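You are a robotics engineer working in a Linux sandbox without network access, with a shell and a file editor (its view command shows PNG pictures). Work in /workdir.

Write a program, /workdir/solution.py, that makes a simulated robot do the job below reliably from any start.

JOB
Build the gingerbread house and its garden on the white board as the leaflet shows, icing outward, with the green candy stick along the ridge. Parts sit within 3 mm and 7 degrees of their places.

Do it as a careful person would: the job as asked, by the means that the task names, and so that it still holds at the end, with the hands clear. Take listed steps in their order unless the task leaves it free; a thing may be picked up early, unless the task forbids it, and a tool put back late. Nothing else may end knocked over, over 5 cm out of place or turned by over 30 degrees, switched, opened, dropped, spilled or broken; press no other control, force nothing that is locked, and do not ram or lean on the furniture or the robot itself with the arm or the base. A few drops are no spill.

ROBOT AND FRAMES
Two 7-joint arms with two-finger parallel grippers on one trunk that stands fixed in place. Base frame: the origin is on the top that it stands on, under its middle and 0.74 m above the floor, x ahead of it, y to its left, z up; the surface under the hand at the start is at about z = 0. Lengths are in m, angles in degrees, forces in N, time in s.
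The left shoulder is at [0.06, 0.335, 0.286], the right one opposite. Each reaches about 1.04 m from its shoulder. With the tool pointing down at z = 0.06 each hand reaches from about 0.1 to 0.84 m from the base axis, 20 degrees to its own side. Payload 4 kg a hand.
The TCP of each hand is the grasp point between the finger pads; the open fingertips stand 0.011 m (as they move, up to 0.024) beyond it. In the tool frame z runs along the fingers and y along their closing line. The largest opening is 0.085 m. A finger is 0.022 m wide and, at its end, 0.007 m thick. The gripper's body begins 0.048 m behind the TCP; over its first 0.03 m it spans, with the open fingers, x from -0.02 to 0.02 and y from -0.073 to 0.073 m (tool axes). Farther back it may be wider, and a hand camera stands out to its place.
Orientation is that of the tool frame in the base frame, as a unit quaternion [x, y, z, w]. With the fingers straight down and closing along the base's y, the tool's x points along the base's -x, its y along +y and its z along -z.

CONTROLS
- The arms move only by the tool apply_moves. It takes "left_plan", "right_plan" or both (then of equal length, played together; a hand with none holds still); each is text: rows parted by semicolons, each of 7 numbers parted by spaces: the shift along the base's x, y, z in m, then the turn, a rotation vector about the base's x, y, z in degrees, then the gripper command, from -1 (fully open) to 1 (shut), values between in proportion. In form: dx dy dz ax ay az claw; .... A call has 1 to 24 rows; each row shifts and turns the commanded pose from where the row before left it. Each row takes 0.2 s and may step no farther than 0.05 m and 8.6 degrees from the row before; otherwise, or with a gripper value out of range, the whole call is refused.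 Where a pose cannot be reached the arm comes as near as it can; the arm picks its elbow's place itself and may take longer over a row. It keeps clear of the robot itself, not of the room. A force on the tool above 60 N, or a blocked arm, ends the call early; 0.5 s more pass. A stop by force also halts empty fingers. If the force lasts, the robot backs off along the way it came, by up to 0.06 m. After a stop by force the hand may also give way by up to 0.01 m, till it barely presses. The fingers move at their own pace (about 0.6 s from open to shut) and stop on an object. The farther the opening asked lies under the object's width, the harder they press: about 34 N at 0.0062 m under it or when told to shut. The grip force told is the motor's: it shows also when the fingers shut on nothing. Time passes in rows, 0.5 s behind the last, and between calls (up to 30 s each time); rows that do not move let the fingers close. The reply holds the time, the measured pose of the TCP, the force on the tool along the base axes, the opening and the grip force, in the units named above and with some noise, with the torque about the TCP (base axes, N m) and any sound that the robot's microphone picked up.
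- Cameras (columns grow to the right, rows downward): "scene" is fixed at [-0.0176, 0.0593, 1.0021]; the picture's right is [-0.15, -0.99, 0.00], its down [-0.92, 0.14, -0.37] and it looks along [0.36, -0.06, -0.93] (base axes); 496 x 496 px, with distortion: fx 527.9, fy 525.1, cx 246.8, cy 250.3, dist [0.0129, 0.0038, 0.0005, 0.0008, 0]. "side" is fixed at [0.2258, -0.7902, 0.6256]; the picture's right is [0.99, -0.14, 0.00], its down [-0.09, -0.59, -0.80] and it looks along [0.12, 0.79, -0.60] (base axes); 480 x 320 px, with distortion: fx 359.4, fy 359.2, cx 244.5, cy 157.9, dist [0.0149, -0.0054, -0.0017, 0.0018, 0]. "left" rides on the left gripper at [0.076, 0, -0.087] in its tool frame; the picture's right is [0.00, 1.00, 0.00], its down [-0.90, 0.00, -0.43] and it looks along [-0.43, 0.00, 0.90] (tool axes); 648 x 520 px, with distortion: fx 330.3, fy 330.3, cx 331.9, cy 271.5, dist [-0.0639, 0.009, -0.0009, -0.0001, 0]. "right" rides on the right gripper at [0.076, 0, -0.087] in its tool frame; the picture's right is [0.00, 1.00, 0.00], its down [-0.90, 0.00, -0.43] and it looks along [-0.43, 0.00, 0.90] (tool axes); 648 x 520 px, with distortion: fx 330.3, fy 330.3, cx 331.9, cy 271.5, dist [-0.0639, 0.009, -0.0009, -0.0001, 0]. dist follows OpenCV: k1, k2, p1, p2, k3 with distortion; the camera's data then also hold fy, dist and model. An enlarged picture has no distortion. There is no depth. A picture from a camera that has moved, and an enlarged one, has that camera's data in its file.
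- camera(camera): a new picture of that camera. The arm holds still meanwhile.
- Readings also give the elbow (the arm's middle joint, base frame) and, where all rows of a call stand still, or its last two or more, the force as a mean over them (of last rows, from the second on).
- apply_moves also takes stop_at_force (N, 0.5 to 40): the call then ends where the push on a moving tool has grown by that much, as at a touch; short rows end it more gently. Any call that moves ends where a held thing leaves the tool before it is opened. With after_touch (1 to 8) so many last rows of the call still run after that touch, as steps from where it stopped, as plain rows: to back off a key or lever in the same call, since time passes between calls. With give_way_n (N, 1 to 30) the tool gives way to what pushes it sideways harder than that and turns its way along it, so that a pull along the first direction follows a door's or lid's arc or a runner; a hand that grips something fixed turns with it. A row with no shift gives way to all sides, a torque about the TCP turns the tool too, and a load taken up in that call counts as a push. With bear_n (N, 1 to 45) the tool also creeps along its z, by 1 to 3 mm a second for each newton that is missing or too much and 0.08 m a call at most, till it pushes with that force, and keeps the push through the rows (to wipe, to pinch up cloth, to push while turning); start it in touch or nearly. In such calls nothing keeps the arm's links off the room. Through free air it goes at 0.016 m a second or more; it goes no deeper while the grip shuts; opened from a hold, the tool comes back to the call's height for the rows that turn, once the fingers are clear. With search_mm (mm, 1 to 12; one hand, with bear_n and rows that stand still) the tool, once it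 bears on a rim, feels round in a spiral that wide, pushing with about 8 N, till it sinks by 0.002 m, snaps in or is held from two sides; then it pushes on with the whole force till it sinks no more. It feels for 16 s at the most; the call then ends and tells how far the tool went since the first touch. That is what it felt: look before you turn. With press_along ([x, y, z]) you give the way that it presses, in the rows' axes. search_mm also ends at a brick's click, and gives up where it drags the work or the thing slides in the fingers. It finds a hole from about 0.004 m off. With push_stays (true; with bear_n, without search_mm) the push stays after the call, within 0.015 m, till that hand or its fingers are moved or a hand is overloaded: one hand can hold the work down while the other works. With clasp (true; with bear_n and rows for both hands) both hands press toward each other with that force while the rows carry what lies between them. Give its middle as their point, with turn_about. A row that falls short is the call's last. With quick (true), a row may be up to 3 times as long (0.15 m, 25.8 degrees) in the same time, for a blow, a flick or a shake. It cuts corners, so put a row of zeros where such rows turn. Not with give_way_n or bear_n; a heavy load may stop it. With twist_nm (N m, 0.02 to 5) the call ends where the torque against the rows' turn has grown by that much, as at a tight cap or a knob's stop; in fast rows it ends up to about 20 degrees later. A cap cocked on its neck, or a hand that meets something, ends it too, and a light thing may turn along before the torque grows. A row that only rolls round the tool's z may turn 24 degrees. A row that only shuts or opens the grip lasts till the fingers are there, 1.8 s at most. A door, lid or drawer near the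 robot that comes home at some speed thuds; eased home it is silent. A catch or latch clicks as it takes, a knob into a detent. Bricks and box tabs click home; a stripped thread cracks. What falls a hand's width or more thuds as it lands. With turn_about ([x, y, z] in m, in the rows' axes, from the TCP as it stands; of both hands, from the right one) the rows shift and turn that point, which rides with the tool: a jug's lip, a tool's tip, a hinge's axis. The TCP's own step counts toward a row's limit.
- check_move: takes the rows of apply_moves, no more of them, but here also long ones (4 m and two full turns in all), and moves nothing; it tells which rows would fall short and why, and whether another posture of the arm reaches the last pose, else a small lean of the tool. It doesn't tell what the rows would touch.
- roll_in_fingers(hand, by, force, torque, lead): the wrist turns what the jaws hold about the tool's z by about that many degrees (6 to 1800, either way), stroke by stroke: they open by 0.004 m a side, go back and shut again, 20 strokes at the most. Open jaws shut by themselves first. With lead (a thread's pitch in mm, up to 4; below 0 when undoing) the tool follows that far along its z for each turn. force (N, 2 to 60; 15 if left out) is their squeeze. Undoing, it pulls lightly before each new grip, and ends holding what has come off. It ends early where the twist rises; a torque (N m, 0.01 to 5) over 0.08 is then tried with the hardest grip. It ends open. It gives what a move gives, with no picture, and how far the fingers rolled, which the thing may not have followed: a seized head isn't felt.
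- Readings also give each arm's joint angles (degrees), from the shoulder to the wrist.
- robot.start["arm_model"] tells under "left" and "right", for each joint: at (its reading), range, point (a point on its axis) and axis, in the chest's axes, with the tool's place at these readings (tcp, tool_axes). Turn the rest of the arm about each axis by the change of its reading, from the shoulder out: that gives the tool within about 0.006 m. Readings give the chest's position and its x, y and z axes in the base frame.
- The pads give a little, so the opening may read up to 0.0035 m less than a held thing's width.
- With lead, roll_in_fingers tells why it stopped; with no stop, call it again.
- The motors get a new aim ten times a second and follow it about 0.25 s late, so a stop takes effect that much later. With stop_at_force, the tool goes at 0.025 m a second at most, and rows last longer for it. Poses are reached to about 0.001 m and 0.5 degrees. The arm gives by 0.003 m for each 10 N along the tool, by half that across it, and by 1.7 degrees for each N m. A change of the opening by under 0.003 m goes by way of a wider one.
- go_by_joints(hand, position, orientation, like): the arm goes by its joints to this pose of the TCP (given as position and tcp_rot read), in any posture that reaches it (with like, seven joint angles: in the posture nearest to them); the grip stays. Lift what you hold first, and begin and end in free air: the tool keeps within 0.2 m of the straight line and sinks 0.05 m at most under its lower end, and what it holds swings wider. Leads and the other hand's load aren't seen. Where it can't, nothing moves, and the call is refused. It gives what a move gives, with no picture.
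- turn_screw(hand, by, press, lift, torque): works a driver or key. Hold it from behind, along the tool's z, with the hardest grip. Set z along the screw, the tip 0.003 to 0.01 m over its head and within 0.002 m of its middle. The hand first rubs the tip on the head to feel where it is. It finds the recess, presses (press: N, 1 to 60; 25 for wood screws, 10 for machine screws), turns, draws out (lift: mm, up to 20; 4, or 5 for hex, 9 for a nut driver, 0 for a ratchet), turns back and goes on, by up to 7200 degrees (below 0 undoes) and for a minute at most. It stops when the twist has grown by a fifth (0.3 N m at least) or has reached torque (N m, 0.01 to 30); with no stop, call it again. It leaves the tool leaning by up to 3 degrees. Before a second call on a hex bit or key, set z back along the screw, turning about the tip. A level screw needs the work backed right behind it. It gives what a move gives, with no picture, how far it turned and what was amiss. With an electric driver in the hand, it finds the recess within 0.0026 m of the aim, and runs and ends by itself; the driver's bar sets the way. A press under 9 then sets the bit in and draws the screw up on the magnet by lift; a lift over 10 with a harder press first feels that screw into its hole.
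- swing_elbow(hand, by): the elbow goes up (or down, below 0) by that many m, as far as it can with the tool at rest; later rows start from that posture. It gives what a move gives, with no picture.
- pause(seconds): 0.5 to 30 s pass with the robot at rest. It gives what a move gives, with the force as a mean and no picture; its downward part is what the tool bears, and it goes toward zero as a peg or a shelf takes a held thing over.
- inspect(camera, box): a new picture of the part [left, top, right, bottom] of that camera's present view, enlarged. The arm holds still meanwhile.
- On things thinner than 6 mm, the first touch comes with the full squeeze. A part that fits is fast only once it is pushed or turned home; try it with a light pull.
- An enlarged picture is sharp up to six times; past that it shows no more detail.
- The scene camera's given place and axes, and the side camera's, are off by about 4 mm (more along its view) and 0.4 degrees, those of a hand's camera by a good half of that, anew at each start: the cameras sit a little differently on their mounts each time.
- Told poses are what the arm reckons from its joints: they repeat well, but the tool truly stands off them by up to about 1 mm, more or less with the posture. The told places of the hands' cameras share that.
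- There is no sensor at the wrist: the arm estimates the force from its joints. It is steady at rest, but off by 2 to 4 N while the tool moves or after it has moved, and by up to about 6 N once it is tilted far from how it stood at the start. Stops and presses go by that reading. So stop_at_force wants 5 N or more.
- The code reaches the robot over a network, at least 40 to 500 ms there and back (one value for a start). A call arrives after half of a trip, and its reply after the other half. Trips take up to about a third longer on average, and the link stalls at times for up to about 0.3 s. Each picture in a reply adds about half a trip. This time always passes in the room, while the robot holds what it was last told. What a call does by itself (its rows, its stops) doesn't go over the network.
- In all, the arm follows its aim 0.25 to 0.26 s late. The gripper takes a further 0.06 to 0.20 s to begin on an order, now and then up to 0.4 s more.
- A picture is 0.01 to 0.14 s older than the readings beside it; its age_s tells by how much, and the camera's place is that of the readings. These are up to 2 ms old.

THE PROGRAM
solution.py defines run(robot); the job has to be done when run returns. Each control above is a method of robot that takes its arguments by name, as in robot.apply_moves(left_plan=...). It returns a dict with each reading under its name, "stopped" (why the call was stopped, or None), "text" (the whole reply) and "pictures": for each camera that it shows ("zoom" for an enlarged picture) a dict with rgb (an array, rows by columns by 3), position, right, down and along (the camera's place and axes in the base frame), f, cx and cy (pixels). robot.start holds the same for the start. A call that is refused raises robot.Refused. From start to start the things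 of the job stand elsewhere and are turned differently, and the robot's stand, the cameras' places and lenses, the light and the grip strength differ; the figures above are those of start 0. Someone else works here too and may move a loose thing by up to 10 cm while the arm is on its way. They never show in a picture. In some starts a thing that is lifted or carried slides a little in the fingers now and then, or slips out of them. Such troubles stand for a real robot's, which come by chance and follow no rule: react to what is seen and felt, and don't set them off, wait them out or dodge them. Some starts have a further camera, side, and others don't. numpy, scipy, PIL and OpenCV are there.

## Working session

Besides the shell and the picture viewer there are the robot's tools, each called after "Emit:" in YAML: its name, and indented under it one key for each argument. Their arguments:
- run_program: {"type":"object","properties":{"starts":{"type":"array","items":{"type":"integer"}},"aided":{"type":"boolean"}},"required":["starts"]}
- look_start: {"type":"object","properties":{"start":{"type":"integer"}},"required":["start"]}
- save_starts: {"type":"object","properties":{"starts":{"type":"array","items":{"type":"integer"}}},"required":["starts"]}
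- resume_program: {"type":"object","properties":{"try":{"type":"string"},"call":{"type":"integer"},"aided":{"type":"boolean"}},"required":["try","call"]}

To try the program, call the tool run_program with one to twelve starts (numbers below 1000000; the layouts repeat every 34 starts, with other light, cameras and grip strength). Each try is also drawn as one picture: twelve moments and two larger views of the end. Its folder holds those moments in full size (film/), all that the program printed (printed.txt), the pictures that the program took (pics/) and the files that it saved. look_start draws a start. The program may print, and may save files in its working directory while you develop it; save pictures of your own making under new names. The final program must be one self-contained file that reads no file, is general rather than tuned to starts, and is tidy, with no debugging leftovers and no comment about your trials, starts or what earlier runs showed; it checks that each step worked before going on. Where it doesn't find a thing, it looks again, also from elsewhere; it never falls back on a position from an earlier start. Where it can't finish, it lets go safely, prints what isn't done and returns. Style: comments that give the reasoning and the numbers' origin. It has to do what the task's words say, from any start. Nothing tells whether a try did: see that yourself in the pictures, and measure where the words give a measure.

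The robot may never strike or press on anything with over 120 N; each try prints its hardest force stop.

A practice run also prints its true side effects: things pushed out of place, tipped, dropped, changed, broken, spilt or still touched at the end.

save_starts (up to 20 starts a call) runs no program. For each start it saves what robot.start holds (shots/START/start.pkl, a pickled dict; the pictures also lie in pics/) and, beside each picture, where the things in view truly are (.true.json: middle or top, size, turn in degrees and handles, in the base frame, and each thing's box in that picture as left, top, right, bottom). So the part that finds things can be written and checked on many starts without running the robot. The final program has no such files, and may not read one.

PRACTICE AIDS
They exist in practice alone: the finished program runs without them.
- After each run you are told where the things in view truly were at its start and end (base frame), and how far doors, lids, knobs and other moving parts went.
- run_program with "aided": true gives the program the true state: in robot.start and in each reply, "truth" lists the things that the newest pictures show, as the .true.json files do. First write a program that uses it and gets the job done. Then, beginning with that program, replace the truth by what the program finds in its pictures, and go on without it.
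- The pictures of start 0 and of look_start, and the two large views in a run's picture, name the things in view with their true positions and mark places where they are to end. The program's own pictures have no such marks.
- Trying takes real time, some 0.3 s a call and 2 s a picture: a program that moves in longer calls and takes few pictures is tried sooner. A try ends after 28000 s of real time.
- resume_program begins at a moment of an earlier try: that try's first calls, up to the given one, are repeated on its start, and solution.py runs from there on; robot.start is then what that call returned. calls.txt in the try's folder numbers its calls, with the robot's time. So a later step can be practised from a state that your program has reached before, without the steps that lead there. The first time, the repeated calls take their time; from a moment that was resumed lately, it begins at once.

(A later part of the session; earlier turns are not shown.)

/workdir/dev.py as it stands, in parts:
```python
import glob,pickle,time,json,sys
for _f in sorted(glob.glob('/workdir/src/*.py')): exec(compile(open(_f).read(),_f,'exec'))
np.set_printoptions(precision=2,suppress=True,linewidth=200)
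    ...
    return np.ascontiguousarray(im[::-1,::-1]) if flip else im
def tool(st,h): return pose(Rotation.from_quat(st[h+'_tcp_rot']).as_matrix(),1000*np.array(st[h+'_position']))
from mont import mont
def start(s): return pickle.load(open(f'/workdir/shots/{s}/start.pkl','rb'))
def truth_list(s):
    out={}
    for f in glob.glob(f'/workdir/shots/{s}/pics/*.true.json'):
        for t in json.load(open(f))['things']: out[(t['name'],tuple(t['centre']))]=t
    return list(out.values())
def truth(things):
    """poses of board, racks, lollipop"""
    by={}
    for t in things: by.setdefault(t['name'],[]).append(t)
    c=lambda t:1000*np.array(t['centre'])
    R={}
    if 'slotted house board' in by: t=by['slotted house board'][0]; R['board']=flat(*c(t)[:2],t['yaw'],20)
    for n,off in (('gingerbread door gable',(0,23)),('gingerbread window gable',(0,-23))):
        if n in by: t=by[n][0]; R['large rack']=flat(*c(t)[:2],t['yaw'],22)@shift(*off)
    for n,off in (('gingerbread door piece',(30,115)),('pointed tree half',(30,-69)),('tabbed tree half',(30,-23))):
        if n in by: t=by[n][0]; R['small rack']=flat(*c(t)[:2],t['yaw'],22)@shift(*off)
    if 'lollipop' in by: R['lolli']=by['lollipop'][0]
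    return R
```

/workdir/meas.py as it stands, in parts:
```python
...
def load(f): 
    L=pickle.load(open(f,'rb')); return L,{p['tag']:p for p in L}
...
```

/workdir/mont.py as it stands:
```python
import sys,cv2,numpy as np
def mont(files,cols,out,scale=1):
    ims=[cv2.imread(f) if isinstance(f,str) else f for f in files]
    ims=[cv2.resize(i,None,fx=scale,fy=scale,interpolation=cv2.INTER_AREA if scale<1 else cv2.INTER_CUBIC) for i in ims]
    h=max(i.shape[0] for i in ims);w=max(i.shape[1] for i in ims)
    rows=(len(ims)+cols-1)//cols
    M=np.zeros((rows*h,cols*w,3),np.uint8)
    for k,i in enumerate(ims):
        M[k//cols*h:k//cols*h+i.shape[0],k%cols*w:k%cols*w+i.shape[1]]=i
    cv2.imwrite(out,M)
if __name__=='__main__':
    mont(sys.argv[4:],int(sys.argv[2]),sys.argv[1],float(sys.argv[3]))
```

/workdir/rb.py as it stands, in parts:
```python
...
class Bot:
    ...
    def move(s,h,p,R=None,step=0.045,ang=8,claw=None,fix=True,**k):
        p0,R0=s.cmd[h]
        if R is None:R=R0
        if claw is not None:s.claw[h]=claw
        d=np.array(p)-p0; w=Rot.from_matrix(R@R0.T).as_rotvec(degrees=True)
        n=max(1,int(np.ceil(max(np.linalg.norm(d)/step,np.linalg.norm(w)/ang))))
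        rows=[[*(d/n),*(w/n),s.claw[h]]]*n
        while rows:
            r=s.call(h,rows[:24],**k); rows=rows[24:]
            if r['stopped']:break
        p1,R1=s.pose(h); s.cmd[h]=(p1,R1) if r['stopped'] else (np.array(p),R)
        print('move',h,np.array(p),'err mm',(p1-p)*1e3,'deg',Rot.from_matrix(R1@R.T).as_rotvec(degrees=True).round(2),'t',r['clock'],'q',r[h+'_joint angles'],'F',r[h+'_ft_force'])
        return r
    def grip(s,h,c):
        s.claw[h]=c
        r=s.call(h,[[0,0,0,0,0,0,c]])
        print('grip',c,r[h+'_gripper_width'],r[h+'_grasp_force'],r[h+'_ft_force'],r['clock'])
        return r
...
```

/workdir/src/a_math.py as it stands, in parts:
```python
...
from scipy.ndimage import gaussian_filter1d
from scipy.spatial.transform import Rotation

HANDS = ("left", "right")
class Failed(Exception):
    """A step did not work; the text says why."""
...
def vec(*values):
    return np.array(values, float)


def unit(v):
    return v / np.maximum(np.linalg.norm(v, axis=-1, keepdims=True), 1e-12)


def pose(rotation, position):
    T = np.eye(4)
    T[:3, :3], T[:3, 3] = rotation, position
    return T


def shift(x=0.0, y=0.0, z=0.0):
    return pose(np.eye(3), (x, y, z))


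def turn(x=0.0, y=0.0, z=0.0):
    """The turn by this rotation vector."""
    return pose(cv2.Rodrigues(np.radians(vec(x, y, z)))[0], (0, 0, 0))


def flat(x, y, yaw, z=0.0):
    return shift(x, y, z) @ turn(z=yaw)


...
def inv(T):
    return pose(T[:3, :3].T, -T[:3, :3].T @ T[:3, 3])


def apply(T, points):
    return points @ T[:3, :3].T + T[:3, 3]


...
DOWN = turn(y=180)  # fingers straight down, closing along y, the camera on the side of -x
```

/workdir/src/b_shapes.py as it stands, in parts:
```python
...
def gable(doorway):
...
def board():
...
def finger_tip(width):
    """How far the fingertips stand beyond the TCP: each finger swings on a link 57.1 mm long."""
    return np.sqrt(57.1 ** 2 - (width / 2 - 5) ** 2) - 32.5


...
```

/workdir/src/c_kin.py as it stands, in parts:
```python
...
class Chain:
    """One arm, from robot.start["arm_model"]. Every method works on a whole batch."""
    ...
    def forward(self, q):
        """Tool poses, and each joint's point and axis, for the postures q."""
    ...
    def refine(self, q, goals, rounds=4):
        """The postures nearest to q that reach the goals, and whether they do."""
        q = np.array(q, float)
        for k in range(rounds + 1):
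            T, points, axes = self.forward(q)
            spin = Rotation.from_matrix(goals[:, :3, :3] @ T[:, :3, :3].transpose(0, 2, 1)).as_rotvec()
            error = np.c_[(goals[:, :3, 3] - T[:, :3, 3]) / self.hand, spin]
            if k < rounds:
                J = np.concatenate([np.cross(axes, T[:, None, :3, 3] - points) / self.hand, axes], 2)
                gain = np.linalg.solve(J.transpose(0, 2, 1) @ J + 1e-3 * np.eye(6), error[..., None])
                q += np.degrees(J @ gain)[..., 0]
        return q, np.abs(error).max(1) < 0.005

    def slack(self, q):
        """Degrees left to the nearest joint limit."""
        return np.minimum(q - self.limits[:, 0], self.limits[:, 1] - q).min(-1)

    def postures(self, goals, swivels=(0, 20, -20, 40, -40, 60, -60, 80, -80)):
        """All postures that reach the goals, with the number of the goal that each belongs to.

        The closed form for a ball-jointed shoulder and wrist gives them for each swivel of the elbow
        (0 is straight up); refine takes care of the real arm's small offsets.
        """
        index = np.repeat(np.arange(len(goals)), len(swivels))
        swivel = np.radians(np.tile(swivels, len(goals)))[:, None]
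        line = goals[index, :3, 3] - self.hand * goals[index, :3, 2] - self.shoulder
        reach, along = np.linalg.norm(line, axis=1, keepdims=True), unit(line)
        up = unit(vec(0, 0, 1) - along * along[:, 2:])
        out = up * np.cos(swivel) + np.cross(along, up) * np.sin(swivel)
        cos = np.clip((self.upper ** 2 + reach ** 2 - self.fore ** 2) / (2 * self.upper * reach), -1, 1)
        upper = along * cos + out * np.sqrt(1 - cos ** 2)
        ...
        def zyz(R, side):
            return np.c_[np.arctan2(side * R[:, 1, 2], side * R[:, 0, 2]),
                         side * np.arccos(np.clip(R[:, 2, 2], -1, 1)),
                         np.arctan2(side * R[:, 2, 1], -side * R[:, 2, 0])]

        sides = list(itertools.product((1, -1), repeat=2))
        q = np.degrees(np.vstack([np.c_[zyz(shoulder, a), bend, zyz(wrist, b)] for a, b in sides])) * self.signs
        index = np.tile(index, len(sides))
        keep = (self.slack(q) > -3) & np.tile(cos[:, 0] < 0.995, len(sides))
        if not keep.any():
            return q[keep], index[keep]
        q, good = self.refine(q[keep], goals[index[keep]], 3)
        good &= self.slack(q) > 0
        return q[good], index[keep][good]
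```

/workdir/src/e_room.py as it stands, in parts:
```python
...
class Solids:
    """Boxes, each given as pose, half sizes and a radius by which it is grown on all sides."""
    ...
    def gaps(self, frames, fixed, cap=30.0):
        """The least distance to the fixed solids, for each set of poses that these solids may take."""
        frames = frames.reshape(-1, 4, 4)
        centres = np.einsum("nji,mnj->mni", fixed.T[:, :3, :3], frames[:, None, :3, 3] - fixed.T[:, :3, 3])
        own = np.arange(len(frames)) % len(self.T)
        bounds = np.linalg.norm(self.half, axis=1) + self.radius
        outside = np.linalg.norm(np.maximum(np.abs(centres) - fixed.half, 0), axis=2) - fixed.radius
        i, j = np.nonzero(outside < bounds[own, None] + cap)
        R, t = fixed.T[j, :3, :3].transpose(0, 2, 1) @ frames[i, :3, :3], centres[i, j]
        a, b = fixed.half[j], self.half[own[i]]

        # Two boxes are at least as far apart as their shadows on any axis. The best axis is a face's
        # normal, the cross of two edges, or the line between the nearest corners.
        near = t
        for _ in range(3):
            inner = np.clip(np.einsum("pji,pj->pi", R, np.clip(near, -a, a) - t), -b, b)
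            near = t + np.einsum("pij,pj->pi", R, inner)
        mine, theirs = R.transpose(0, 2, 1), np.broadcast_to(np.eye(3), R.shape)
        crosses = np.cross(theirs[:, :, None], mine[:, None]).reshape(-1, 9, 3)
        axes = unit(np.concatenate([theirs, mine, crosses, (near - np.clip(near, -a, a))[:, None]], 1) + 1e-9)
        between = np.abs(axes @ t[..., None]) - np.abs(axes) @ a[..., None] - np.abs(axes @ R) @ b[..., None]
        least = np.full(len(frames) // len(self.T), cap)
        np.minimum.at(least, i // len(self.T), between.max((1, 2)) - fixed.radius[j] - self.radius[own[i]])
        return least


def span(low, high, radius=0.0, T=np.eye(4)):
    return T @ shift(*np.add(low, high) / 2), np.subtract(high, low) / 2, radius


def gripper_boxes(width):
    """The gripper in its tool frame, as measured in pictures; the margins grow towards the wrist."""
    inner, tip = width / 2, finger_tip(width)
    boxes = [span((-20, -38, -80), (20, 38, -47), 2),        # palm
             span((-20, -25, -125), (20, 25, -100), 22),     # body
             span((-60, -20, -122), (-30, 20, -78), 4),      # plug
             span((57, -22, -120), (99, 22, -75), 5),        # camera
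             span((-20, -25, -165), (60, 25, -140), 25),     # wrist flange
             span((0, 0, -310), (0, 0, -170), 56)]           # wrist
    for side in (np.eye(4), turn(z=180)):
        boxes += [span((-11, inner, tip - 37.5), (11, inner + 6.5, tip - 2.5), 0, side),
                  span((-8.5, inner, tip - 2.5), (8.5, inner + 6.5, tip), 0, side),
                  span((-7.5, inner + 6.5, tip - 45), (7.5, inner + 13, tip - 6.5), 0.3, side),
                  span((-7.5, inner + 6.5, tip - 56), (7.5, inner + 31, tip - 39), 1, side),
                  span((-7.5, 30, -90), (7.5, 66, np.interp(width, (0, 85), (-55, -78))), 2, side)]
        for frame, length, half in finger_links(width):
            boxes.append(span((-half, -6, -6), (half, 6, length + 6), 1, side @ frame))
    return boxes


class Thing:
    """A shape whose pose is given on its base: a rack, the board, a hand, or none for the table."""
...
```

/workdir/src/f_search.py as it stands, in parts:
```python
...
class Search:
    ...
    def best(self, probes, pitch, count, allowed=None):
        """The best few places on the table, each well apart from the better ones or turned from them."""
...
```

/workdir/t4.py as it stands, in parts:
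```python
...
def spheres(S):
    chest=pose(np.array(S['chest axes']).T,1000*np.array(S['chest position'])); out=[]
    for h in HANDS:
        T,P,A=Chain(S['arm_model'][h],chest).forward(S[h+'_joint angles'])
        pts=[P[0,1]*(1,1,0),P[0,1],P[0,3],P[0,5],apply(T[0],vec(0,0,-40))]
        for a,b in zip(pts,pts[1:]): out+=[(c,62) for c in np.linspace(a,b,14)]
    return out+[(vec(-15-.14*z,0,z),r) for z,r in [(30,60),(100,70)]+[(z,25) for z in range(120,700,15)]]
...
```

View /workdir/v/m1.png

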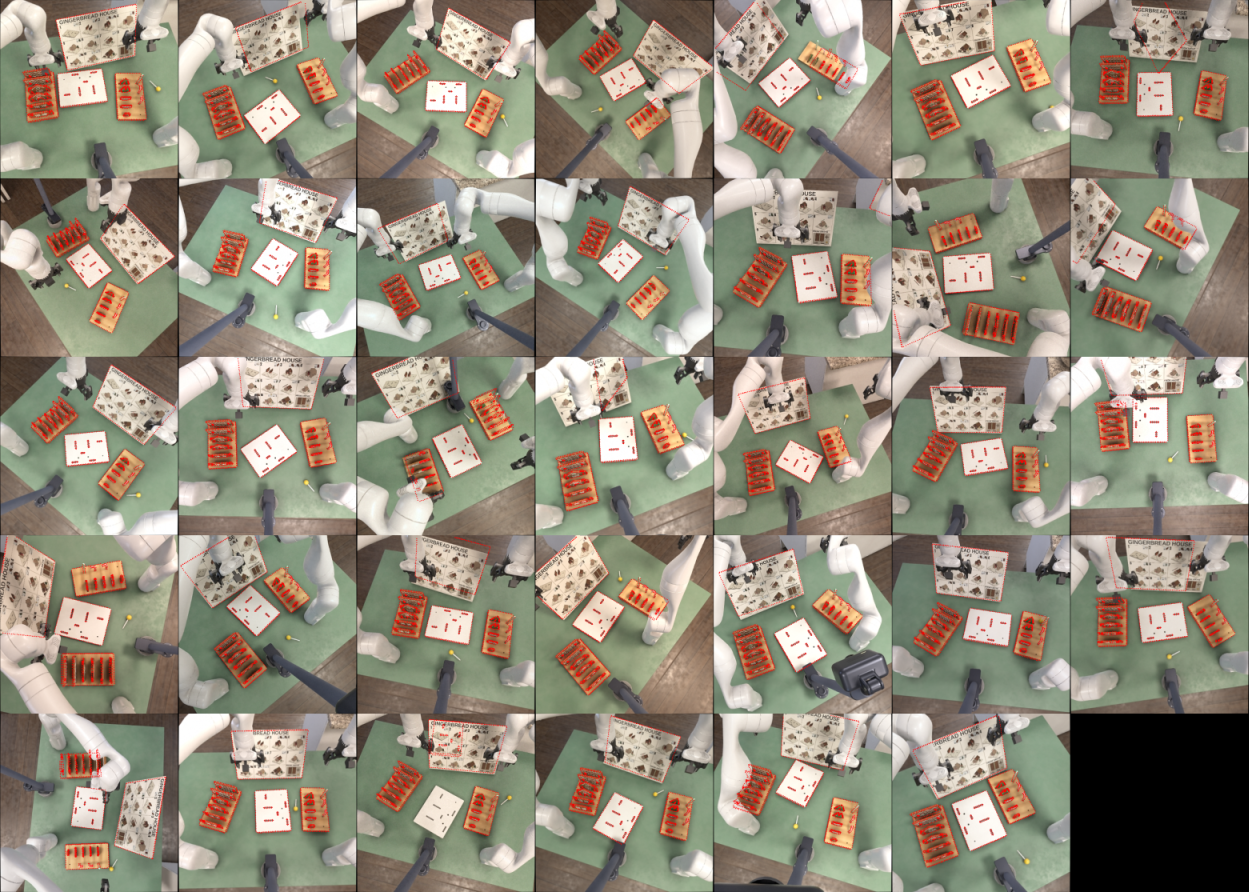

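```bash
cd /workdir && cat > src/g_kit.py <<'E'
# ---------------------------------------------------------------- where the parts go, and how they can be held

class Seat:
    """A place for a part on a base: its poses there (more than one if it is symmetric), the way that
    it goes in, and for how many mm it is guided on that way."""

    def __init__(self, name, kind, poses, depth, way=(0, 0, -1)):
        self.name, self.kind, self.poses, self.depth, self.way = name, kind, poses, depth, vec(*way)


def spun(T, count):
    return [T @ turn(z=360 * k / count) for k in range(count)]


HOUSE = shift(-25, 25)  # the middle of the house on the board
HOLE_DEPTH = 15


def roof_seat(name, yaw):
    # The lugs are centred 54 mm down the slope, and the holes 36.7 mm over the roof's lower edge.
    slope = HOUSE @ turn(z=yaw) @ SLOPE
    lying = pose(vec((0, 0, -1), (1, 0, 0), (0, -1, 0)), (54 + 36.7, 0, PLATE))
    return Seat(name, "roof", [slope @ lying], 10, -slope[:3, 2])


# The leaflet's steps in their order, in the board's frame; the front of the house looks along -y.
STEPS = [
    [Seat("left wall", "wall", [flat(-65, 25, -90)], 10), Seat("right wall", "wall", [flat(15, 25, 90)], 10)],
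    [Seat("window gable", "window gable", [flat(-25, 70, 180)], 59),
     Seat("door gable", "door gable", [flat(-25, -20, 0)], 59)],
    [Seat("door", "door", [flat(-25, -30, 0)], 10)],
    [Seat("tabbed tree half", "tabbed tree", spun(shift(86, 35), 2), 10)],
    [Seat("pointed tree half", "pointed tree", spun(flat(86, 35, 90), 2), 62)],
    [roof_seat("left roof", 180), roof_seat("right roof", 0)],
    [Seat("candy stick", "stick", [HOUSE @ flat(0, 0, yaw, 111.5) @ turn(y=-90) @ shift(z=-65) for yaw in (90, -90)], 2)],
    [Seat("left fence", "fence", spun(shift(-79, -82), 2), 10), Seat("right fence", "fence", spun(shift(29, -82), 2), 10)],
    [Seat("left cane", "cane", [flat(-55, -58, 180, -HOLE_DEPTH)], HOLE_DEPTH),
     Seat("right cane", "cane", [flat(5, -58, 0, -HOLE_DEPTH)], HOLE_DEPTH),
     Seat("lollipop", "lollipop", spun(shift(95, -60, -HOLE_DEPTH), 12), HOLE_DEPTH)],
]


class Grasp:
    """The tool's pose in a part's frame, the part's width there, and how much less it is liked than the best."""

    def __init__(self, T, width, cost):
        self.T, self.width, self.cost = T, width, cost

    def opening(self, picking):
        return min(self.width + (11 if picking else 6), 85)


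def grasps(middle, closing, angle, width, cost, beyond=10):
    """Fingers closing along the part's x or y, leaning by angle from its z, with their tips this far
    beyond middle. The camera can be on either side."""
    lean = turn(y=angle) if closing == "y" else turn(x=angle) @ turn(z=90)
    T = shift(*middle) @ lean @ DOWN @ shift(z=beyond - finger_tip(width))
    return [Grasp(T @ turn(z=yaw), width, cost) for yaw in (0, 180)]


def fan(middle, closing, angles, width, cost=0.0, beyond=10):
    """Upright is best: the arm reaches that most easily, and the pads then square the part's weight."""
    return [g for a in angles for g in grasps(middle, closing, a, width, cost + abs(a) / 50, beyond)]


def kit_grasps():
    leans, thick = (0, 15, -15, 30, -30, 45, -45, 60, -60), 2 * PLATE
    gables = fan((0, 0, 85), "y", leans, thick)
    for side in (1, -1):
        gables += fan((15 * side, 0, 72), "y", (30 * side, 45 * side, 60 * side), thick, 0.2)
    # The second roof can only be held where it overhangs a gable, with the lower finger clear of the first roof.
    roofs = fan((0, 0, 76), "y", leans, thick)
    for side, x, z, angle in itertools.product((1, -1), (58, 61), (45, 55, 65), (30, 40, 50, 60, 75)):
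        roofs += grasps((side * x, 0, z), "y", side * angle, thick, 0.2 + angle / 50 + (x - 58) / 10 + (65 - z) / 100, 0)
    # No finger fits between the door and its gable, so the door goes in held by its two side edges.
    doors = fan((0, 0, 33), "y", leans, thick)
    for y in (-3, -5, -7, -9):
        doors += fan((0, y, 21), "x", (12, 20, 30, 45), 32, -y / 20)
    # The fingers must not reach the roofs beside the stick: their lowest corner is 4.5 mm under its axis.
    sticks = []
    for angle in (35, 45, 55, 70):
        c, s = np.cos(np.radians(angle)), np.sin(np.radians(angle))
        sticks += grasps((0, 0, 78), "y", angle, 11, abs(angle - 48) / 30, (4.5 - 8.5 * c) / s)
    return {
        "wall": fan((0, 0, 46), "y", leans, thick),
        "door gable": gables, "window gable": gables, "roof": roofs, "door": doors, "stick": sticks,
        "fence": fan((0, 0, 22), "y", leans, thick),
        "tabbed tree": fan((0, 0, 48), "y", leans, thick),
        # The fingers come down onto the other half, which is 62 mm high.
        "pointed tree": (fan((0, 0, 64), "y", (0,), thick, 0, 0) + fan((0, 0, 65.5), "y", (15, -15), thick, 0.2, 0)
                         + fan((0, 0, 67.5), "y", (30, -30), thick, 0.4, 0)),
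        "cane": (fan((11, 0, 71), "y", leans, 8) + fan((0, 0, 55), "y", (-45, -60, -75), 8)
                 + fan((12.5, 0, 64), "x", (15, -15, 30, -30, 45, -45), 33, 0.5, 8)),
        "lollipop": (fan((0, 0, 67), "y", (30, 45, 60, 75, 90), 26, 0, 5)
                     + fan((0, 0, 67), "y", (120, 135, 150), 26, 0, 5)),
    }


GRASPS = kit_grasps()
E
cat > src/h_plan.py <<'E'
# ---------------------------------------------------------------- planning

BACK = 60  # the fingers come in, and leave, straight along their own axis over this distance


class Arm:
    """What is known of one arm: its model, its last readings and what it holds."""

    def __init__(self, name, start):
        chest = pose(np.array(start["chest axes"]).T, 1000 * np.array(start["chest position"]))
        self.name, self.chain, self.load = name, Chain(start["arm_model"][name], chest), None
        self.mount_error, self.calibrated = np.eye(4), False
        self.read(start)
        x, y, z = self.chain.shoulder
        self.column = [span((x, y, 0), (x, y, z), 55), span((x, y, z), (x, y, z), 72)]
        # Parked, the hand hangs on the far side of its shoulder, above everything on the table.
        out = flat(x, y, 100 * np.sign(y)) @ shift(280, 0, 450)
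        postures, _ = self.chain.postures(np.array([out @ turn(z=a) @ DOWN for a in range(0, 360, 10)]), (0,))
        self.parked = postures[np.abs(postures[:, [0, 2, 4, 6]]).sum(1).argmin()]

    def read(self, reply):
        def value(key):
            return np.array(reply[f"{self.name}_{key}"], float)
        self.T = pose(Rotation.from_quat(value("tcp_rot")).as_matrix(), 1000 * value("position"))
        self.q, self.width, self.force = value("joint angles"), 1000 * float(value("gripper_width")), value("ft_force")

    def body(self, q, width, load=None):
        """The solids of the gripper, its load and the two long links, and their poses in each posture."""
        T, points, axes = self.chain.forward(q)
        hand = gripper_boxes(width) + (load.boxes(load.local) if load else [])
        links = [span((0, -20, -self.chain.upper + 170), (0, 20, 0), 60), span((0, -12, 0), (0, 12, self.chain.fore), 55)]
        solids = Solids(hand + links)
        elbows = np.tile(np.eye(4), (len(T), 2, 1, 1))
        along = unit(np.diff(points[:, [1, 3, 5]], axis=1))
        hinge = np.broadcast_to(axes[:, 3:4], along.shape)
        elbows[..., :3, :] = np.stack([np.cross(hinge, along), hinge, along, np.broadcast_to(points[:, 3:4], along.shape)], 3)
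        return solids, np.concatenate([T[:, None] @ solids.T[:-2], elbows @ solids.T[-2:]], 1)

    def boxes(self, q):
        solids, frames = self.body(q, self.width, self.load)
        return list(zip(frames[0], solids.half, solids.radius))

    def gaps(self, q, fixed, width=None, load=None):
        solids, frames = self.body(q, self.width if width is None else width, load)
        return solids.gaps(frames, fixed)

    def strain(self, q):
        """A cost for postures near a joint's limit, with a straight wrist, or with the elbow far from upright."""
        _, points, _ = self.chain.forward(q)
        hinge = unit(np.cross(points[:, 3] - points[:, 1], points[:, 5] - points[:, 1]))
        twisted = (np.abs(q[:, [0, 2, 4]]).max(1) - 120).clip(0) / 30
        return ((20 - self.chain.slack(q)).clip(0) ** 2 / 100 + (25 - np.abs(q[:, 5])).clip(0) / 12
                + hinge[:, 2] ** 2 + twisted)


def travel(a, b):
    """A cost for going from posture a to posture b."""
    return (np.abs(a - b) * (1, 1, 1, 1, 1, 1, 0.5)).max(-1) / 250


class Stop:
    """A way for one arm to pick a part up or to put it down, with the postures before and after."""

    def __init__(self, arm, grasp, T, cost, before, after):
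        self.arm, self.grasp, self.T, self.cost, self.before, self.after = arm, grasp, T, cost, before, after


class Room:
    """The two arms, the things on the table and the parts of the kit."""

    def __init__(self, start):
        self.arms = [Arm(name, start) for name in HANDS]
        self.things, self.parts = {}, []

    def other(self, arm):
        return self.arms[arm is self.arms[0]]

    def on(self, base):
        return [part for part in self.parts if part.base is base]

    def furniture(self, without=None):
        things = [t for t in list(self.things.values()) + self.parts if t is not without and t.base not in self.arms]
        return [TABLE] + POST + self.arms[0].column + self.arms[1].column + [b for t in things for b in t.boxes()]

    def stops(self, arms, part, poses, way, depth, picking, choices):
        """All ways to take a part from these poses, or to bring it there, with one of the grasps in choices."""
        furniture = self.furniture(part)
        fixed, found = Solids(furniture), []
        outs = [shift(*-way * d) for d in np.linspace(0, depth + 15, 4)]
        backs = [shift(z=-d) for d in (0, 6, 15, 30, BACK)]
        pairs = list(itertools.product(choices, poses))
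        tools = np.array([T @ grasp.T for grasp, T in pairs])
        gaps = np.empty(len(pairs))
        for width in {grasp.width for grasp in choices}:
            these = np.flatnonzero([grasp.width == width for grasp, _ in pairs])
            sweeps = ((width, outs @ tools[these, None]), (pairs[these[0]][0].opening(picking), tools[these, None] @ backs))
            each = [(Solids(gripper_boxes(w)), T.reshape(-1, 1, 4, 4)) for w, T in sweeps]
            gaps[these] = np.hstack([s.gaps(T @ s.T, fixed, 6.0).reshape(len(these), -1) for s, T in each]).min(1)
        free = np.flatnonzero(gaps > 0.5)
        for arm in arms if len(free) else ():
            q, index = arm.chain.postures(tools[free])
            index = free[index]
            if not len(q):
                continue
            (out, fine_out), (back, fine_back) = (arm.chain.refine(q, T, 6) for T in
                                                  (outs[-1] @ tools[index], tools[index] @ backs[-1]))
            ends = (back, q, out)
            costs = np.max([arm.strain(e) for e in ends], 0) + (4 - gaps[index]).clip(0) ** 2 / 8
            fine = fine_out & fine_back & (np.min([arm.chain.slack(e) for e in ends], 0) > 5) & (costs < 5)
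            # The gripper was tried above; here it is the links' turn, and the other arm's.
            others = Solids(self.other(arm).boxes(self.other(arm).parked))
            for e in ends:
                if fine.any():
                    solids, frames = arm.body(e[fine], 20)
                    links = Solids(list(zip(solids.T, solids.half, solids.radius))[-2:])
                    fine[fine] = np.minimum(links.gaps(frames[:, -2:], fixed), solids.gaps(frames, others) - 20) > 0
            found += [Stop(arm, *pairs[index[k]], costs[k], *((back[k], out[k]) if picking else (out[k], back[k])))
                      for k in np.flatnonzero(fine)]
        return found

    def picks(self, part, choices=None):
        poses = [part.T]
        if part.kind in ("stick", "lollipop"):
            poses = spun(part.T, 12) if abs(part.T[2, 2]) > 0.7 else [level(part.T)]
        depth = max(REST_HEIGHT.get(part.base.kind, 0) - apply(part.T, part.shape.corners)[:, 2].min(), 0) if part.base else 0
        return self.stops(self.arms, part, poses, vec(0, 0, -1), depth + 10, True, choices or GRASPS[part.kind])

    def placings(self, arms, part, seat, base, choices):
        return self.stops(arms, part, [base.T @ T for T in seat.poses], base.T[:3, :3] @ seat.way, seat.depth, False, choices)

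    def transfers(self, picks, placings):
        """Pairs of a pick and a placing by the same arm with the same grasp, the best first, with their costs."""
        groups, found = {}, []
        for stop in placings:
            groups.setdefault((stop.arm, stop.grasp), []).append(stop)
        groups = {key: (stops, np.array([s.cost for s in stops]), np.array([s.before for s in stops]))
                  for key, stops in groups.items()}
        for pick in picks:
            if (pick.arm, pick.grasp) in groups:
                stops, costs, befores = groups[pick.arm, pick.grasp]
                costs = costs + travel(pick.after, befores) + pick.cost + pick.grasp.cost + travel(pick.arm.q, pick.before)
                found.append((costs.min(), pick, stops[costs.argmin()]))
        return sorted(found, key=lambda item: item[0])

    def route(self, arm, goal, width):
        """Postures to pass, in straight lines of the joints, on a free way from here to the goal."""
        other = self.other(arm)
        fixed = Solids(self.furniture() + [(T, half, radius + 15) for T, half, radius in other.boxes(other.q)])
        ends = np.array([arm.q, goal])
        tools = arm.chain.forward(ends)[0]
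        end_gaps = arm.gaps(ends, fixed, width, arm.load)

        def free(a, b):
            q = np.linspace(a, b, int(np.abs(a - b).max() / 1.5) + 3)
            # 20 mm of room on the way; less close to an end that has less itself.
            distances = np.linalg.norm(arm.chain.forward(q)[0][:, None, :3, 3] - tools[:, :3, 3], axis=2)
            needed = np.minimum((end_gaps - 1 + 0.1 * distances).min(1), 20)
            return (arm.gaps(q, fixed, width, arm.load) >= needed).all()

        lifts = [shift(z=z) @ shift(*(-back * T[:3, 2])) @ T for T in tools
                 for z, back in ((50, 0), (110, 0), (180, 0), (0, 60), (80, 60))]
        q, good = arm.chain.refine(np.repeat(ends, 5, 0), np.array(lifts), 8)
        nodes, random = np.vstack([ends, q[good & (arm.chain.slack(q) > 3)]]), np.random.default_rng(0)
        blocked, passed = set(), set()
        for spread in (0, 20, 40, 60, 90):
            if spread:
                more = ends[0] + random.random((60, 1)) * (ends[1] - ends[0]) + random.normal(0, spread, (60, 7)) * 0.6
                more = more[arm.chain.slack(more) > 5]
                nodes = np.vstack([nodes, more[arm.gaps(more, fixed, width, arm.load) > 20]]) if len(more) else nodes
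            lengths = np.abs(nodes[:, None] - nodes).max(2) + np.linalg.norm(nodes[:, None] - nodes, axis=2) + 10
            for edge in blocked:
                lengths[edge] = lengths[edge[::-1]] = 0
            for _ in range(150):
                before = dijkstra(lengths, indices=1, return_predecessors=True)[1]
                if before[0] < 0:
                    break
                path = [0]
                while path[-1] != 1:
                    path.append(before[path[-1]])
                for edge in zip(path, path[1:]):
                    if edge not in passed and not free(*nodes[list(edge)]):
                        blocked.add(edge)
                        lengths[edge] = lengths[edge[::-1]] = 0
                        break
                    passed.add(edge)
                else:
                    return nodes[path]
        raise Failed(f"no free way for the {arm.name} arm")


def level(T):
    """The same lying round part, rolled about its axis so that its x points upward."""
    y = unit(np.cross(T[:3, 2], (0, 0, 1)))
    return pose(np.c_[np.cross(y, T[:3, 2]), y, T[:3, 2]], T[:3, 3])
E
sed -i 's/^from scipy.spatial.transform/from scipy.sparse.csgraph import dijkstra\nfrom scipy.spatial.transform/' src/a_math.py
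cat >> dev.py <<'E'
def lolli_pose(t):
    c=1000*np.array(t['centre'])
    if t['tilt']<30 or t['tilt']>150: return shift(*c)@turn(x=180)@shift(z=-40)
    a=np.radians(t['yaw']-90); z=vec(np.cos(a)*.988,np.sin(a)*.988,.156)
    return level(pose(np.c_[z,z,z],c-40*z))
def true_room(s):
    S=start(s); R=truth(truth_list(s)); room=Room(S)
    for k in ('board','large rack','small rack'): room.things[k]=Thing(k,R[k])
    room.things['leaflet']=Thing('leaflet',pickle.load(open('/workdir/leaflets.pkl','rb'))[s])
    for k,pl in RACK_PLACES.items(): room.parts+=[Thing(n,T,room.things[k]) for n,T in pl]
    if 'lolli' in R: room.parts.append(Thing('lollipop',lolli_pose(R['lolli'])))
    for a in room.arms: a.q=a.parked.copy(); a.T=a.chain.forward(a.q)[0][0]
    return room
E
cat > t6.py <<'E'
from dev import *
def desc(g):
    z=g.T[:3,2]; return ('x' if abs(g.T[0,1])>.5 else 'y')+'%d'%round(np.degrees(np.arccos(-z[2])))
for s in map(int,sys.argv[1:]) if len(sys.argv)>1 else range(34):
    room=true_room(s); board=room.things['board']; line=f'{s}:'; t=time.time()
    if s==0: print(room.arms[0].parked,room.arms[1].parked)
    for step_ in STEPS:
        for seat in step_:
            ps=[p for p in room.parts if p.kind==seat.kind and p.base is not board]
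            if not ps: line+=' none'; continue
            part=ps[0]
            picks=room.picks(part); pl=room.placings(room.arms,part,seat,board,GRASPS[part.kind]); tr=room.transfers(picks,pl)
            if not tr: line+=f' !{seat.name}({len(picks)},{len(pl)})'
            else:
                c,a,b=tr[0]; arm=a.arm; o=room.other(arm); o.q=o.parked.copy()
                try:
                    r1=room.route(arm,a.before,a.grasp.opening(True)); arm.q=a.after
                    part.local=inv(a.grasp.T); part.base=arm; arm.load=part
                    r2=room.route(arm,b.before,a.grasp.width)
                    line+=f' {arm.name[0]}{desc(a.grasp)}:{c:.1f}' if c>2.5 else ' .'
                except Failed as e: line+=f' ROUTE({seat.name},{arm.load is not None})'
                arm.q=b.after; arm.load=None
            part.local=seat.poses[0]; part.base=board
    print(line,'%.0fs'%(time.time()-t),flush=True)
E
python t6.py 0 1 7
```

```text
[-100.     -3.31    0.05   83.48    0.     99.83    0.07] [-100.02   -3.32    0.06   83.49    0.01   99.83    0.06]
0: . . . . . . . . . !candy stick(1280,0) . . . rx15:3.3 !lollipop(134,1225) 19s
1: . !right wall(158,412) . . !door(182,485) . . . ROUTE(right roof,True) !candy stick(1323,0) ly15:2.5 ry45:2.8 . . . 36s
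7: . . . . !door(290,529) . . . ry40:3.7 !candy stick(1582,0) ry15:2.8 . . !right cane(393,255) . 20s
```

```bash
cd /workdir && cat > t7.py <<'E'
from dev import *
def show(s,name):
    room=true_room(s); board=room.things['board']
    for step_ in STEPS:
        for seat in step_:
            part=[p for p in room.parts if p.kind==seat.kind and p.base is not board][0]
            if seat.name==name:
                picks=room.picks(part); pl=room.placings(room.arms,part,seat,board,GRASPS[part.kind])
                F=room.furniture(part)
                for g in GRASPS[part.kind]:
                    z=g.T[:3,2]; tip=apply(g.T,vec(0,0,finger_tip(g.width)))
                    def best(L,a): return min([x.cost for x in L if x.grasp is g and x.arm is a],default=np.nan)
                    def gap(T,w):
                        B=gripper_boxes(w); G=[Solids([b]).gaps((T@g.T@b[0])[None,None],Solids(F))[0] for b in B]; return '%.1f[%d]'%(min(G),np.argmin(G))
                    print(tip.round(),z.round(1),g.T[:3,0].round(1),'pick',gap(part.T,g.opening(True)),np.round([best(picks,a) for a in room.arms],1),'place',gap(board.T@seat.poses[0],g.opening(False)),np.round([best(pl,a) for a in room.arms],1))
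                return
            part.local=seat.poses[0]; part.base=board
show(int(sys.argv[1]),sys.argv[2])
E
python t7.py 1 'right wall' | head -10; python t7.py 0 lollipop; python t7.py 1 door | tail -32 | head -16
```

```text
[ 0.  0. 36.] [ 0.  0. -1.] [-1.  0. -0.] pick -4.1[12] [nan nan] place 30.0[0] [0. 0.]
[ 0.  0. 36.] [ 0.  0. -1.] [1. 0. 0.] pick -4.1[19] [nan nan] place 30.0[0] [0. 0.]
[-3.  0. 36.] [-0.3  0.  -1. ] [-1.   0.   0.3] pick -1.7[12] [nan nan] place 27.4[2] [0.  0.5]
[-3.  0. 36.] [-0.3  0.  -1. ] [ 1.   0.  -0.3] pick -1.7[19] [nan nan] place 1.9[3] [0.6 1. ]
[ 3.  0. 36.] [ 0.3  0.  -1. ] [-1.   0.  -0.3] pick -1.7[12] [nan nan] place 30.0[0] [0. 0.]
[ 3.  0. 36.] [ 0.3  0.  -1. ] [1.  0.  0.3] pick -1.7[19] [nan nan] place 30.0[0] [0. 0.]
[-5.  0. 37.] [-0.5  0.  -0.9] [-0.9  0.   0.5] pick 1.5[12] [1.  0.9] place 0.3[2] [nan nan]
[-5.  0. 37.] [-0.5  0.  -0.9] [ 0.9  0.  -0.5] pick 1.5[19] [0.8 0.9] place -22.3[3] [nan nan]
[ 5.  0. 37.] [ 0.5  0.  -0.9] [-0.9  0.  -0.5] pick 1.5[12] [nan nan] place 30.0[0] [0. 0.]
[ 5.  0. 37.] [ 0.5  0.  -0.9] [0.9 0.  0.5] pick 1.5[19] [nan nan] place 30.0[0] [0. 0.]
[-2.  0. 63.] [-0.5  0.  -0.9] [-0.9  0.   0.5] pick -10.6[3] [nan nan] place 30.0[0] [0. 0.]
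[-2.  0. 63.] [-0.5  0.  -0.9] [ 0.9  0.  -0.5] pick 2.7[6] [nan nan] place 30.0[0] [0. 0.]
[-4.  0. 63.] [-0.7  0.  -0.7] [-0.7  0.   0.7] pick 4.0[14] [nan nan] place 30.0[0] [0. 0.]
[-4.  0. 63.] [-0.7  0.  -0.7] [ 0.7  0.  -0.7] pick 4.0[7] [nan nan] place 30.0[0] [0. 0.]
[-4.  0. 64.] [-0.9  0.  -0.5] [-0.5  0.   0.9] pick 5.5[14] [nan nan] place 30.0[0] [ 0. nan]
[-4.  0. 64.] [-0.9  0.  -0.5] [ 0.5  0.  -0.9] pick 5.5[7] [nan nan] place 6.3[3] [ 0. nan]
[-5.  0. 66.] [-1.   0.  -0.3] [-0.3  0.   1. ] pick 7.4[14] [nan nan] place 13.2[2] [ 0. nan]
[-5.  0. 66.] [-1.   0.  -0.3] [ 0.3  0.  -1. ] pick 7.4[7] [nan nan] place -26.3[3] [nan nan]
[-5.  0. 67.] [-1.  0. -0.] [-0.  0.  1.] pick 7.0[14] [nan 0.6] place -14.0[2] [nan nan]
[-5.  0. 67.] [-1.  0. -0.] [ 0.  0. -1.] pick 7.0[7] [nan 0.5] place -35.0[4] [nan nan]
[-4.  0. 70.] [-0.9  0.   0.5] [0.5 0.  0.9] pick 3.8[14] [nan 0.2] place -133.5[5] [nan nan]
[-4.  0. 70.] [-0.9  0.   0.5] [-0.5  0.  -0.9] pick 1.4[3] [nan 0.8] place -133.5[5] [nan nan]
[-4.  0. 71.] [-0.7  0.   0.7] [0.7 0.  0.7] pick 2.2[2] [nan 0.7] place -97.3[4] [nan nan]
[-4.  0. 71.] [-0.7  0.   0.7] [-0.7  0.  -0.7] pick -17.5[3] [nan nan] place -98.7[4] [nan nan]
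[-2.  0. 71.] [-0.5  0.   0.9] [0.9 0.  0.5] pick -44.4[5] [nan nan] place -89.3[4] [nan nan]
[-2.  0. 71.] [-0.5  0.   0.9] [-0.9  0.  -0.5] pick -51.5[3] [nan nan] place -84.7[1] [nan nan]
[ 0. -1. 11.] [ 0.   0.2 -1. ] [-0.  -1.  -0.2] pick -49.6[3] [nan nan] place -4.4[11] [nan nan]
[ 0. -1. 11.] [ 0.   0.2 -1. ] [-0.   1.   0.2] pick -43.8[5] [nan nan] place -4.4[18] [nan nan]
[ 0.  0. 12.] [ 0.   0.3 -0.9] [-0.  -0.9 -0.3] pick -79.5[5] [nan nan] place -3.0[13] [nan nan]
[ 0.  0. 12.] [ 0.   0.3 -0.9] [-0.   0.9  0.3] pick -79.5[5] [nan nan] place -3.0[6] [nan nan]
[ 0.  2. 12.] [ 0.   0.5 -0.9] [-0.  -0.9 -0.5] pick -106.7[5] [nan nan] place -3.2[13] [nan nan]
[ 0.  2. 12.] [ 0.   0.5 -0.9] [-0.   0.9  0.5] pick -106.7[5] [nan nan] place -3.2[6] [nan nan]
[ 0.  4. 14.] [ 0.   0.7 -0.7] [-0.  -0.7 -0.7] pick -90.1[5] [nan nan] place -2.9[13] [nan nan]
[ 0.  4. 14.] [ 0.   0.7 -0.7] [-0.   0.7  0.7] pick -90.1[5] [nan nan] place -2.9[6] [nan nan]
[ 0. -3. 11.] [ 0.   0.2 -1. ] [-0.  -1.  -0.2] pick -51.6[3] [nan nan] place -2.4[11] [nan nan]
[ 0. -3. 11.] [ 0.   0.2 -1. ] [-0.   1.   0.2] pick -45.7[5] [nan nan] place -2.4[18] [nan nan]
[ 0. -2. 12.] [ 0.   0.3 -0.9] [-0.  -0.9 -0.3] pick -81.2[5] [nan nan] place -1.0[6] [nan nan]
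[ 0. -2. 12.] [ 0.   0.3 -0.9] [-0.   0.9  0.3] pick -81.2[5] [nan nan] place -1.0[13] [nan nan]
[ 0.  0. 12.] [ 0.   0.5 -0.9] [-0.  -0.9 -0.5] pick -106.2[5] [nan nan] place -1.2[6] [nan nan]
[ 0.  0. 12.] [ 0.   0.5 -0.9] [-0.   0.9  0.5] pick -106.2[5] [nan nan] place -1.2[13] [nan nan]
[ 0.  2. 14.] [ 0.   0.7 -0.7] [-0.  -0.7 -0.7] pick -90.1[5] [nan nan] place -0.9[13] [nan nan]
[ 0.  2. 14.] [ 0.   0.7 -0.7] [-0.   0.7  0.7] pick -90.1[5] [nan nan] place -0.9[6] [nan nan]
```

```bash
cd /workdir && python -m cProfile -s tottime t6.py 0 | head -22
```

```text
[-100.     -3.31    0.05   83.48    0.     99.83    0.07] [-100.02   -3.32    0.06   83.49    0.01   99.83    0.06]
0: . . . . . . . . . !candy stick(1280,0) . . . rx15:3.3 !lollipop(134,1225) 19s
         3294353 function calls (3277620 primitive calls) in 19.157 seconds

   Ordered by: internal time

   ncalls  tottime  percall  cumtime  percall filename:lineno(function)
     5019    9.612    0.002    9.612    0.002 {built-in method numpy._core._multiarray_umath.c_einsum}
      717    1.630    0.002   13.250    0.018 e_room.py:9(gaps)
    28581    1.382    0.000    1.382    0.000 {method 'reduce' of 'numpy.ufunc' objects}
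     2309    1.051    0.000    2.254    0.001 c_kin.py:23(forward)
     1270    0.980    0.001    0.993    0.001 _linalg.py:1689(svd)
      199    0.594    0.003    3.568    0.018 c_kin.py:36(refine)
    16223    0.450    0.000    1.127    0.000 a_math.py:77(turns_about)
    19520    0.355    0.000    0.917    0.000 numeric.py:1556(cross)
     4046    0.287    0.000    1.583    0.000 _linalg.py:2623(norm)
   118454    0.193    0.000    0.302    0.000 numeric.py:1420(normalize_axis_tuple)
     1069    0.178    0.000    0.190    0.000 _linalg.py:382(solve)
      840    0.147    0.000    0.147    0.000 {method 'nonzero' of 'numpy.ndarray' objects}
    58631    0.133    0.000    0.494    0.000 numeric.py:1482(moveaxis)
      560    0.122    0.000    0.909    0.002 h_plan.py:27(body)
    80290    0.119    0.000    0.164    0.000 _twodim_base_impl.py:176(eye)
```

```bash
cd /workdir && python - <<'E'
def sub(p,*pairs):
    p='/workdir/src/'+p; s=open(p).read()
    for a,b in pairs:
        assert a in s,(p,a); s=s.replace(a,b)
    open(p,'w').write(s)
sub('e_room.py',('''        centres = np.einsum("nji,mnj->mni", fixed.T[:, :3, :3], frames[:, None, :3, 3] - fixed.T[:, :3, 3])
        own = np.arange(len(frames)) % len(self.T)
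        bounds = np.linalg.norm(self.half, axis=1) + self.radius
        outside = np.linalg.norm(np.maximum(np.abs(centres) - fixed.half, 0), axis=2) - fixed.radius
        i, j = np.nonzero(outside < bounds[own, None] + cap)
        R, t = fixed.T[j, :3, :3].transpose(0, 2, 1) @ frames[i, :3, :3], centres[i, j]
''','''        own = np.arange(len(frames)) % len(self.T)
        bounds = (np.linalg.norm(self.half, axis=1) + self.radius)[own] + cap
        # Only pairs count in which the ball around one box comes near the other box.
        centres = np.linalg.inv(fixed.T)[:, :3].astype(np.float32) @ frames[:, :, 3].T.astype(np.float32)
        outside = np.maximum(np.abs(centres) - fixed.half[..., None].astype(np.float32), 0)
        j, i = np.nonzero(np.sqrt((outside * outside).sum(1)) < fixed.radius[:, None] + bounds)
        R, t = fixed.T[j, :3, :3].transpose(0, 2, 1) @ frames[i, :3, :3], centres[j, :, i]
'''),
('''            inner = np.clip(np.einsum("pji,pj->pi", R, np.clip(near, -a, a) - t), -b, b)
            near = t + np.einsum("pij,pj->pi", R, inner)
''','''            inner = np.clip(((np.clip(near, -a, a) - t)[:, None] @ R)[:, 0], -b, b)
            near = t + (R @ inner[..., None])[..., 0]
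'''),
('''        boxes += [span((-11, inner, tip - 37.5), (11, inner + 6.5, tip - 2.5), 0, side),
                  span((-8.5, inner, tip - 2.5), (8.5, inner + 6.5, tip), 0, side),
''','''        boxes += [span((-11, inner, tip - 37.5), (11, inner + 7, tip), 0, side),
'''))
sub('c_kin.py',('''            spin = Rotation.from_matrix(goals[:, :3, :3] @ T[:, :3, :3].transpose(0, 2, 1)).as_rotvec()
''','''            spin = np.cross(T[:, :3, :3], goals[:, :3, :3], axis=1).sum(2) / 2
'''),
('swivels=(0, 20, -20, 40, -40, 60, -60, 80, -80)','swivels=(0, 25, -25, 50, -50, 75, -75)'),
('''        keep = (self.slack(q) > -3) & np.tile(cos[:, 0] < 0.995, len(sides))
        if not keep.any():
            return q[keep], index[keep]
        q, good = self.refine(q[keep], goals[index[keep]], 3)
        good &= self.slack(q) > 0
        return q[good], index[keep][good]
''','''        keep = (self.slack(q) > 2) & np.tile(cos[:, 0] < 0.995, len(sides))
        return q[keep], index[keep]
'''),
('''        """All postures that reach the goals, with the number of the goal that each belongs to.

        The closed form for a ball-jointed shoulder and wrist gives them for each swivel of the elbow
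        (0 is straight up); refine takes care of the real arm's small offsets.
''','''        """All postures that roughly reach the goals, with the number of the goal that each belongs to.

        The closed form for a ball-jointed shoulder and wrist gives them for each swivel of the elbow
        (0 is straight up); refine then takes care of the real arm's small offsets.
'''))
sub('h_plan.py',('''            index = free[index]
            if not len(q):
                continue
''','''            if not len(q):
                continue
            order = np.lexsort((arm.strain(q), index))
            easiest = order[np.arange(len(order)) - np.searchsorted(index[order], index[order]) < 3]
            index = free[index[easiest]]
            q, fine = arm.chain.refine(q[easiest], tools[index])
'''),
('(arm.chain.refine(q, T, 6) for T in','(arm.chain.refine(q, T, 5) for T in'),
('fine = fine_out & fine_back &','fine &= fine_out & fine_back &'),
('''        return self.stops(arms, part, [base.T @ T for T in seat.poses], base.T[:3, :3] @ seat.way, seat.depth, False, choices)
''','''        poses = [base.T @ shift(*-seat.drop * seat.way) @ T for T in seat.poses]
        return self.stops(arms, part, poses, base.T[:3, :3] @ seat.way, seat.depth, False, choices)
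'''))
sub('g_kit.py',('''    def __init__(self, name, kind, poses, depth, way=(0, 0, -1)):
        self.name, self.kind, self.poses, self.depth, self.way = name, kind, poses, depth, vec(*way)
''','''    def __init__(self, name, kind, poses, depth, way=(0, 0, -1), drop=0.0):
        self.name, self.kind, self.poses, self.depth = name, kind, poses, depth
        self.way, self.drop = vec(*way), drop
'''),
('for yaw in (90, -90)], 2)]','for yaw in (90, -90)], 2, drop=4.5)]'),
('''    for angle in (35, 45, 55, 70):
        c, s = np.cos(np.radians(angle)), np.sin(np.radians(angle))
        sticks += grasps((0, 0, 78), "y", angle, 11, abs(angle - 48) / 30, (4.5 - 8.5 * c) / s)
''','''    for angle in (35, 45, 55, 70, 90):
        c, s = np.cos(np.radians(angle)), np.sin(np.radians(angle))
        sticks += grasps((0, 0, 78), "y", angle, 11, abs(angle - 50) / 40, (5 - 11 * c) / s)
'''),('is 4.5 mm under','is 5 mm under'),
('''        "wall": fan((0, 0, 46), "y", leans, thick),
''','''        # Off its middle, a wall leaves room for the knuckles beside the peak of the gable behind it.
        "wall": [g for x in (0, 26, -26) for g in fan((x, 0, 49), "y", leans, thick, abs(x) / 80)],
'''),
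('''    for y in (-3, -5, -7, -9):
        doors += fan((0, y, 21), "x", (12, 20, 30, 45), 32, -y / 20)
''','''    for angle in (6, 12, 20, 30, 45):
        # The pads' nearest corners end 1.7 mm before the gable.
        a = np.radians(angle)
        doors += grasps((0, 1.7 - 11 * np.cos(a), 10 + 11 * np.sin(a)), "x", angle, 32, abs(angle - 15) / 50, 0)
'''))
E
time python t6.py 0 1 7; python t7.py 1 door | tail -10
```

```text
[-100.     -4.05    0.     84.15   -0.01   99.89   -0.03] [-100.     -4.04    0.     84.14   -0.01   99.9     0.02]
0: . . . . . . . . . . . . . rx15:3.5 !lollipop(12,158) 3s
1: . . . . !door(25,48) . . . ROUTE(right roof,True) . ly15:2.7 ry45:2.8 . . . 5s
7: . . . . !door(30,42) . . . ROUTE(right roof,False) . ry15:2.7 . . !right cane(42,28) . 5s
[ 0. -9. 11.] [ 0.   0.1 -1. ] [-0.  -1.  -0.1] pick -44.7[3] [nan nan] place -0.2[10] [nan nan]
[ 0. -9. 11.] [ 0.   0.1 -1. ] [-0.   1.   0.1] pick -24.2[5] [nan nan] place -0.2[16] [nan nan]
[ 0. -9. 12.] [ 0.   0.2 -1. ] [-0.  -1.  -0.2] pick -57.7[3] [nan nan] place 1.2[16] [1. 1.]
[ 0. -9. 12.] [ 0.   0.2 -1. ] [-0.   1.   0.2] pick -51.3[5] [nan nan] place 1.2[10] [1. 1.]
[ 0. -9. 14.] [ 0.   0.3 -0.9] [-0.  -0.9 -0.3] pick -86.4[5] [nan nan] place 1.2[16] [1. 1.]
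[ 0. -9. 14.] [ 0.   0.3 -0.9] [-0.   0.9  0.3] pick -86.4[5] [nan nan] place 1.2[10] [1.  1.1]
[ 0. -8. 15.] [ 0.   0.5 -0.9] [-0.  -0.9 -0.5] pick -104.2[5] [nan nan] place 4.4[7] [0. 0.]
[ 0. -8. 15.] [ 0.   0.5 -0.9] [-0.   0.9  0.5] pick -104.2[5] [nan nan] place 4.4[13] [0.  0.2]
[ 0. -6. 18.] [ 0.   0.7 -0.7] [-0.  -0.7 -0.7] pick -89.6[5] [nan nan] place 4.5[7] [0. 0.]
[ 0. -6. 18.] [ 0.   0.7 -0.7] [-0.   0.7  0.7] pick -89.6[5] [nan nan] place 4.5[13] [0.  0.2]
real	0m13.613s
user	0m12.668s
sys	0m0.509s
```

```bash
cd /workdir && cat >> dev.py <<'E'
def sub(p,*pairs):
    p='/workdir/src/'+p; s=open(p).read()
    for a,b in pairs:
        assert s.count(a)==1,(p,s.count(a),a); s=s.replace(a,b)
    open(p,'w').write(s)
E
python - <<'E'
from dev import *
sub('g_kit.py',('''    for angle in (6, 12, 20, 30, 45):
        # The pads' nearest corners end 1.7 mm before the gable.
        a = np.radians(angle)
        doors += grasps((0, 1.7 - 11 * np.cos(a), 10 + 11 * np.sin(a)), "x", angle, 32, abs(angle - 15) / 50, 0)
''','''    for angle, z in itertools.product((12, 20, 30, 45), (14, 20)):
        # The pads' nearest corners end 2.2 mm before the gable.
        doors += grasps((0, 4.5 - 11 * np.cos(np.radians(angle)), z), "x", angle, 32, abs(angle - 20) / 50 + z / 100, 0)
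'''))
E
sed -i "s/except Failed as e: line+=f' ROUTE({seat.name},{arm.load is not None})'/except Failed as e:\n                    line+=f' ROUTE({seat.name},{arm.load is not None})'; g=b.before if arm.load else a.before; print(arm.q,g,arm.gaps(np.array([arm.q,g]),Solids(room.furniture()),17,arm.load),arm.chain.forward(np.array([arm.q,g]))[0][:,:3,2:].transpose(0,2,1).reshape(2,6))/" t6.py; python t6.py 1 7
```

```text
[  62.61   63.78   27.8    72.82   18.21   89.37 -135.91] [ -48.41  -73.29 -127.11   77.8     2.87   91.21  -74.05] [25.   10.66] [[  0.02   0.87  -0.5  456.6  147.12 114.29]
 [  0.75   0.57  -0.35 112.28 -35.82 128.96]]
1: . . . . !door(25,96) . . . ROUTE(right roof,True) . ly15:2.7 ry45:2.8 . . . 5s
[ 11.68  62.23 -28.28  53.05 -11.34  98.5   52.4 ] [ 135.37   71.27   24.04   79.05   34.28   84.1  -142.45] [30.   17.93] [[ -0.68   0.26  -0.68 451.21  -4.3  168.37]
 [  0.96  -0.08  -0.26  56.86 117.82  87.89]]
7: . . . . !door(30,84) . . . ROUTE(right roof,False) . ry15:2.7 . . !right cane(42,28) . 5s
```

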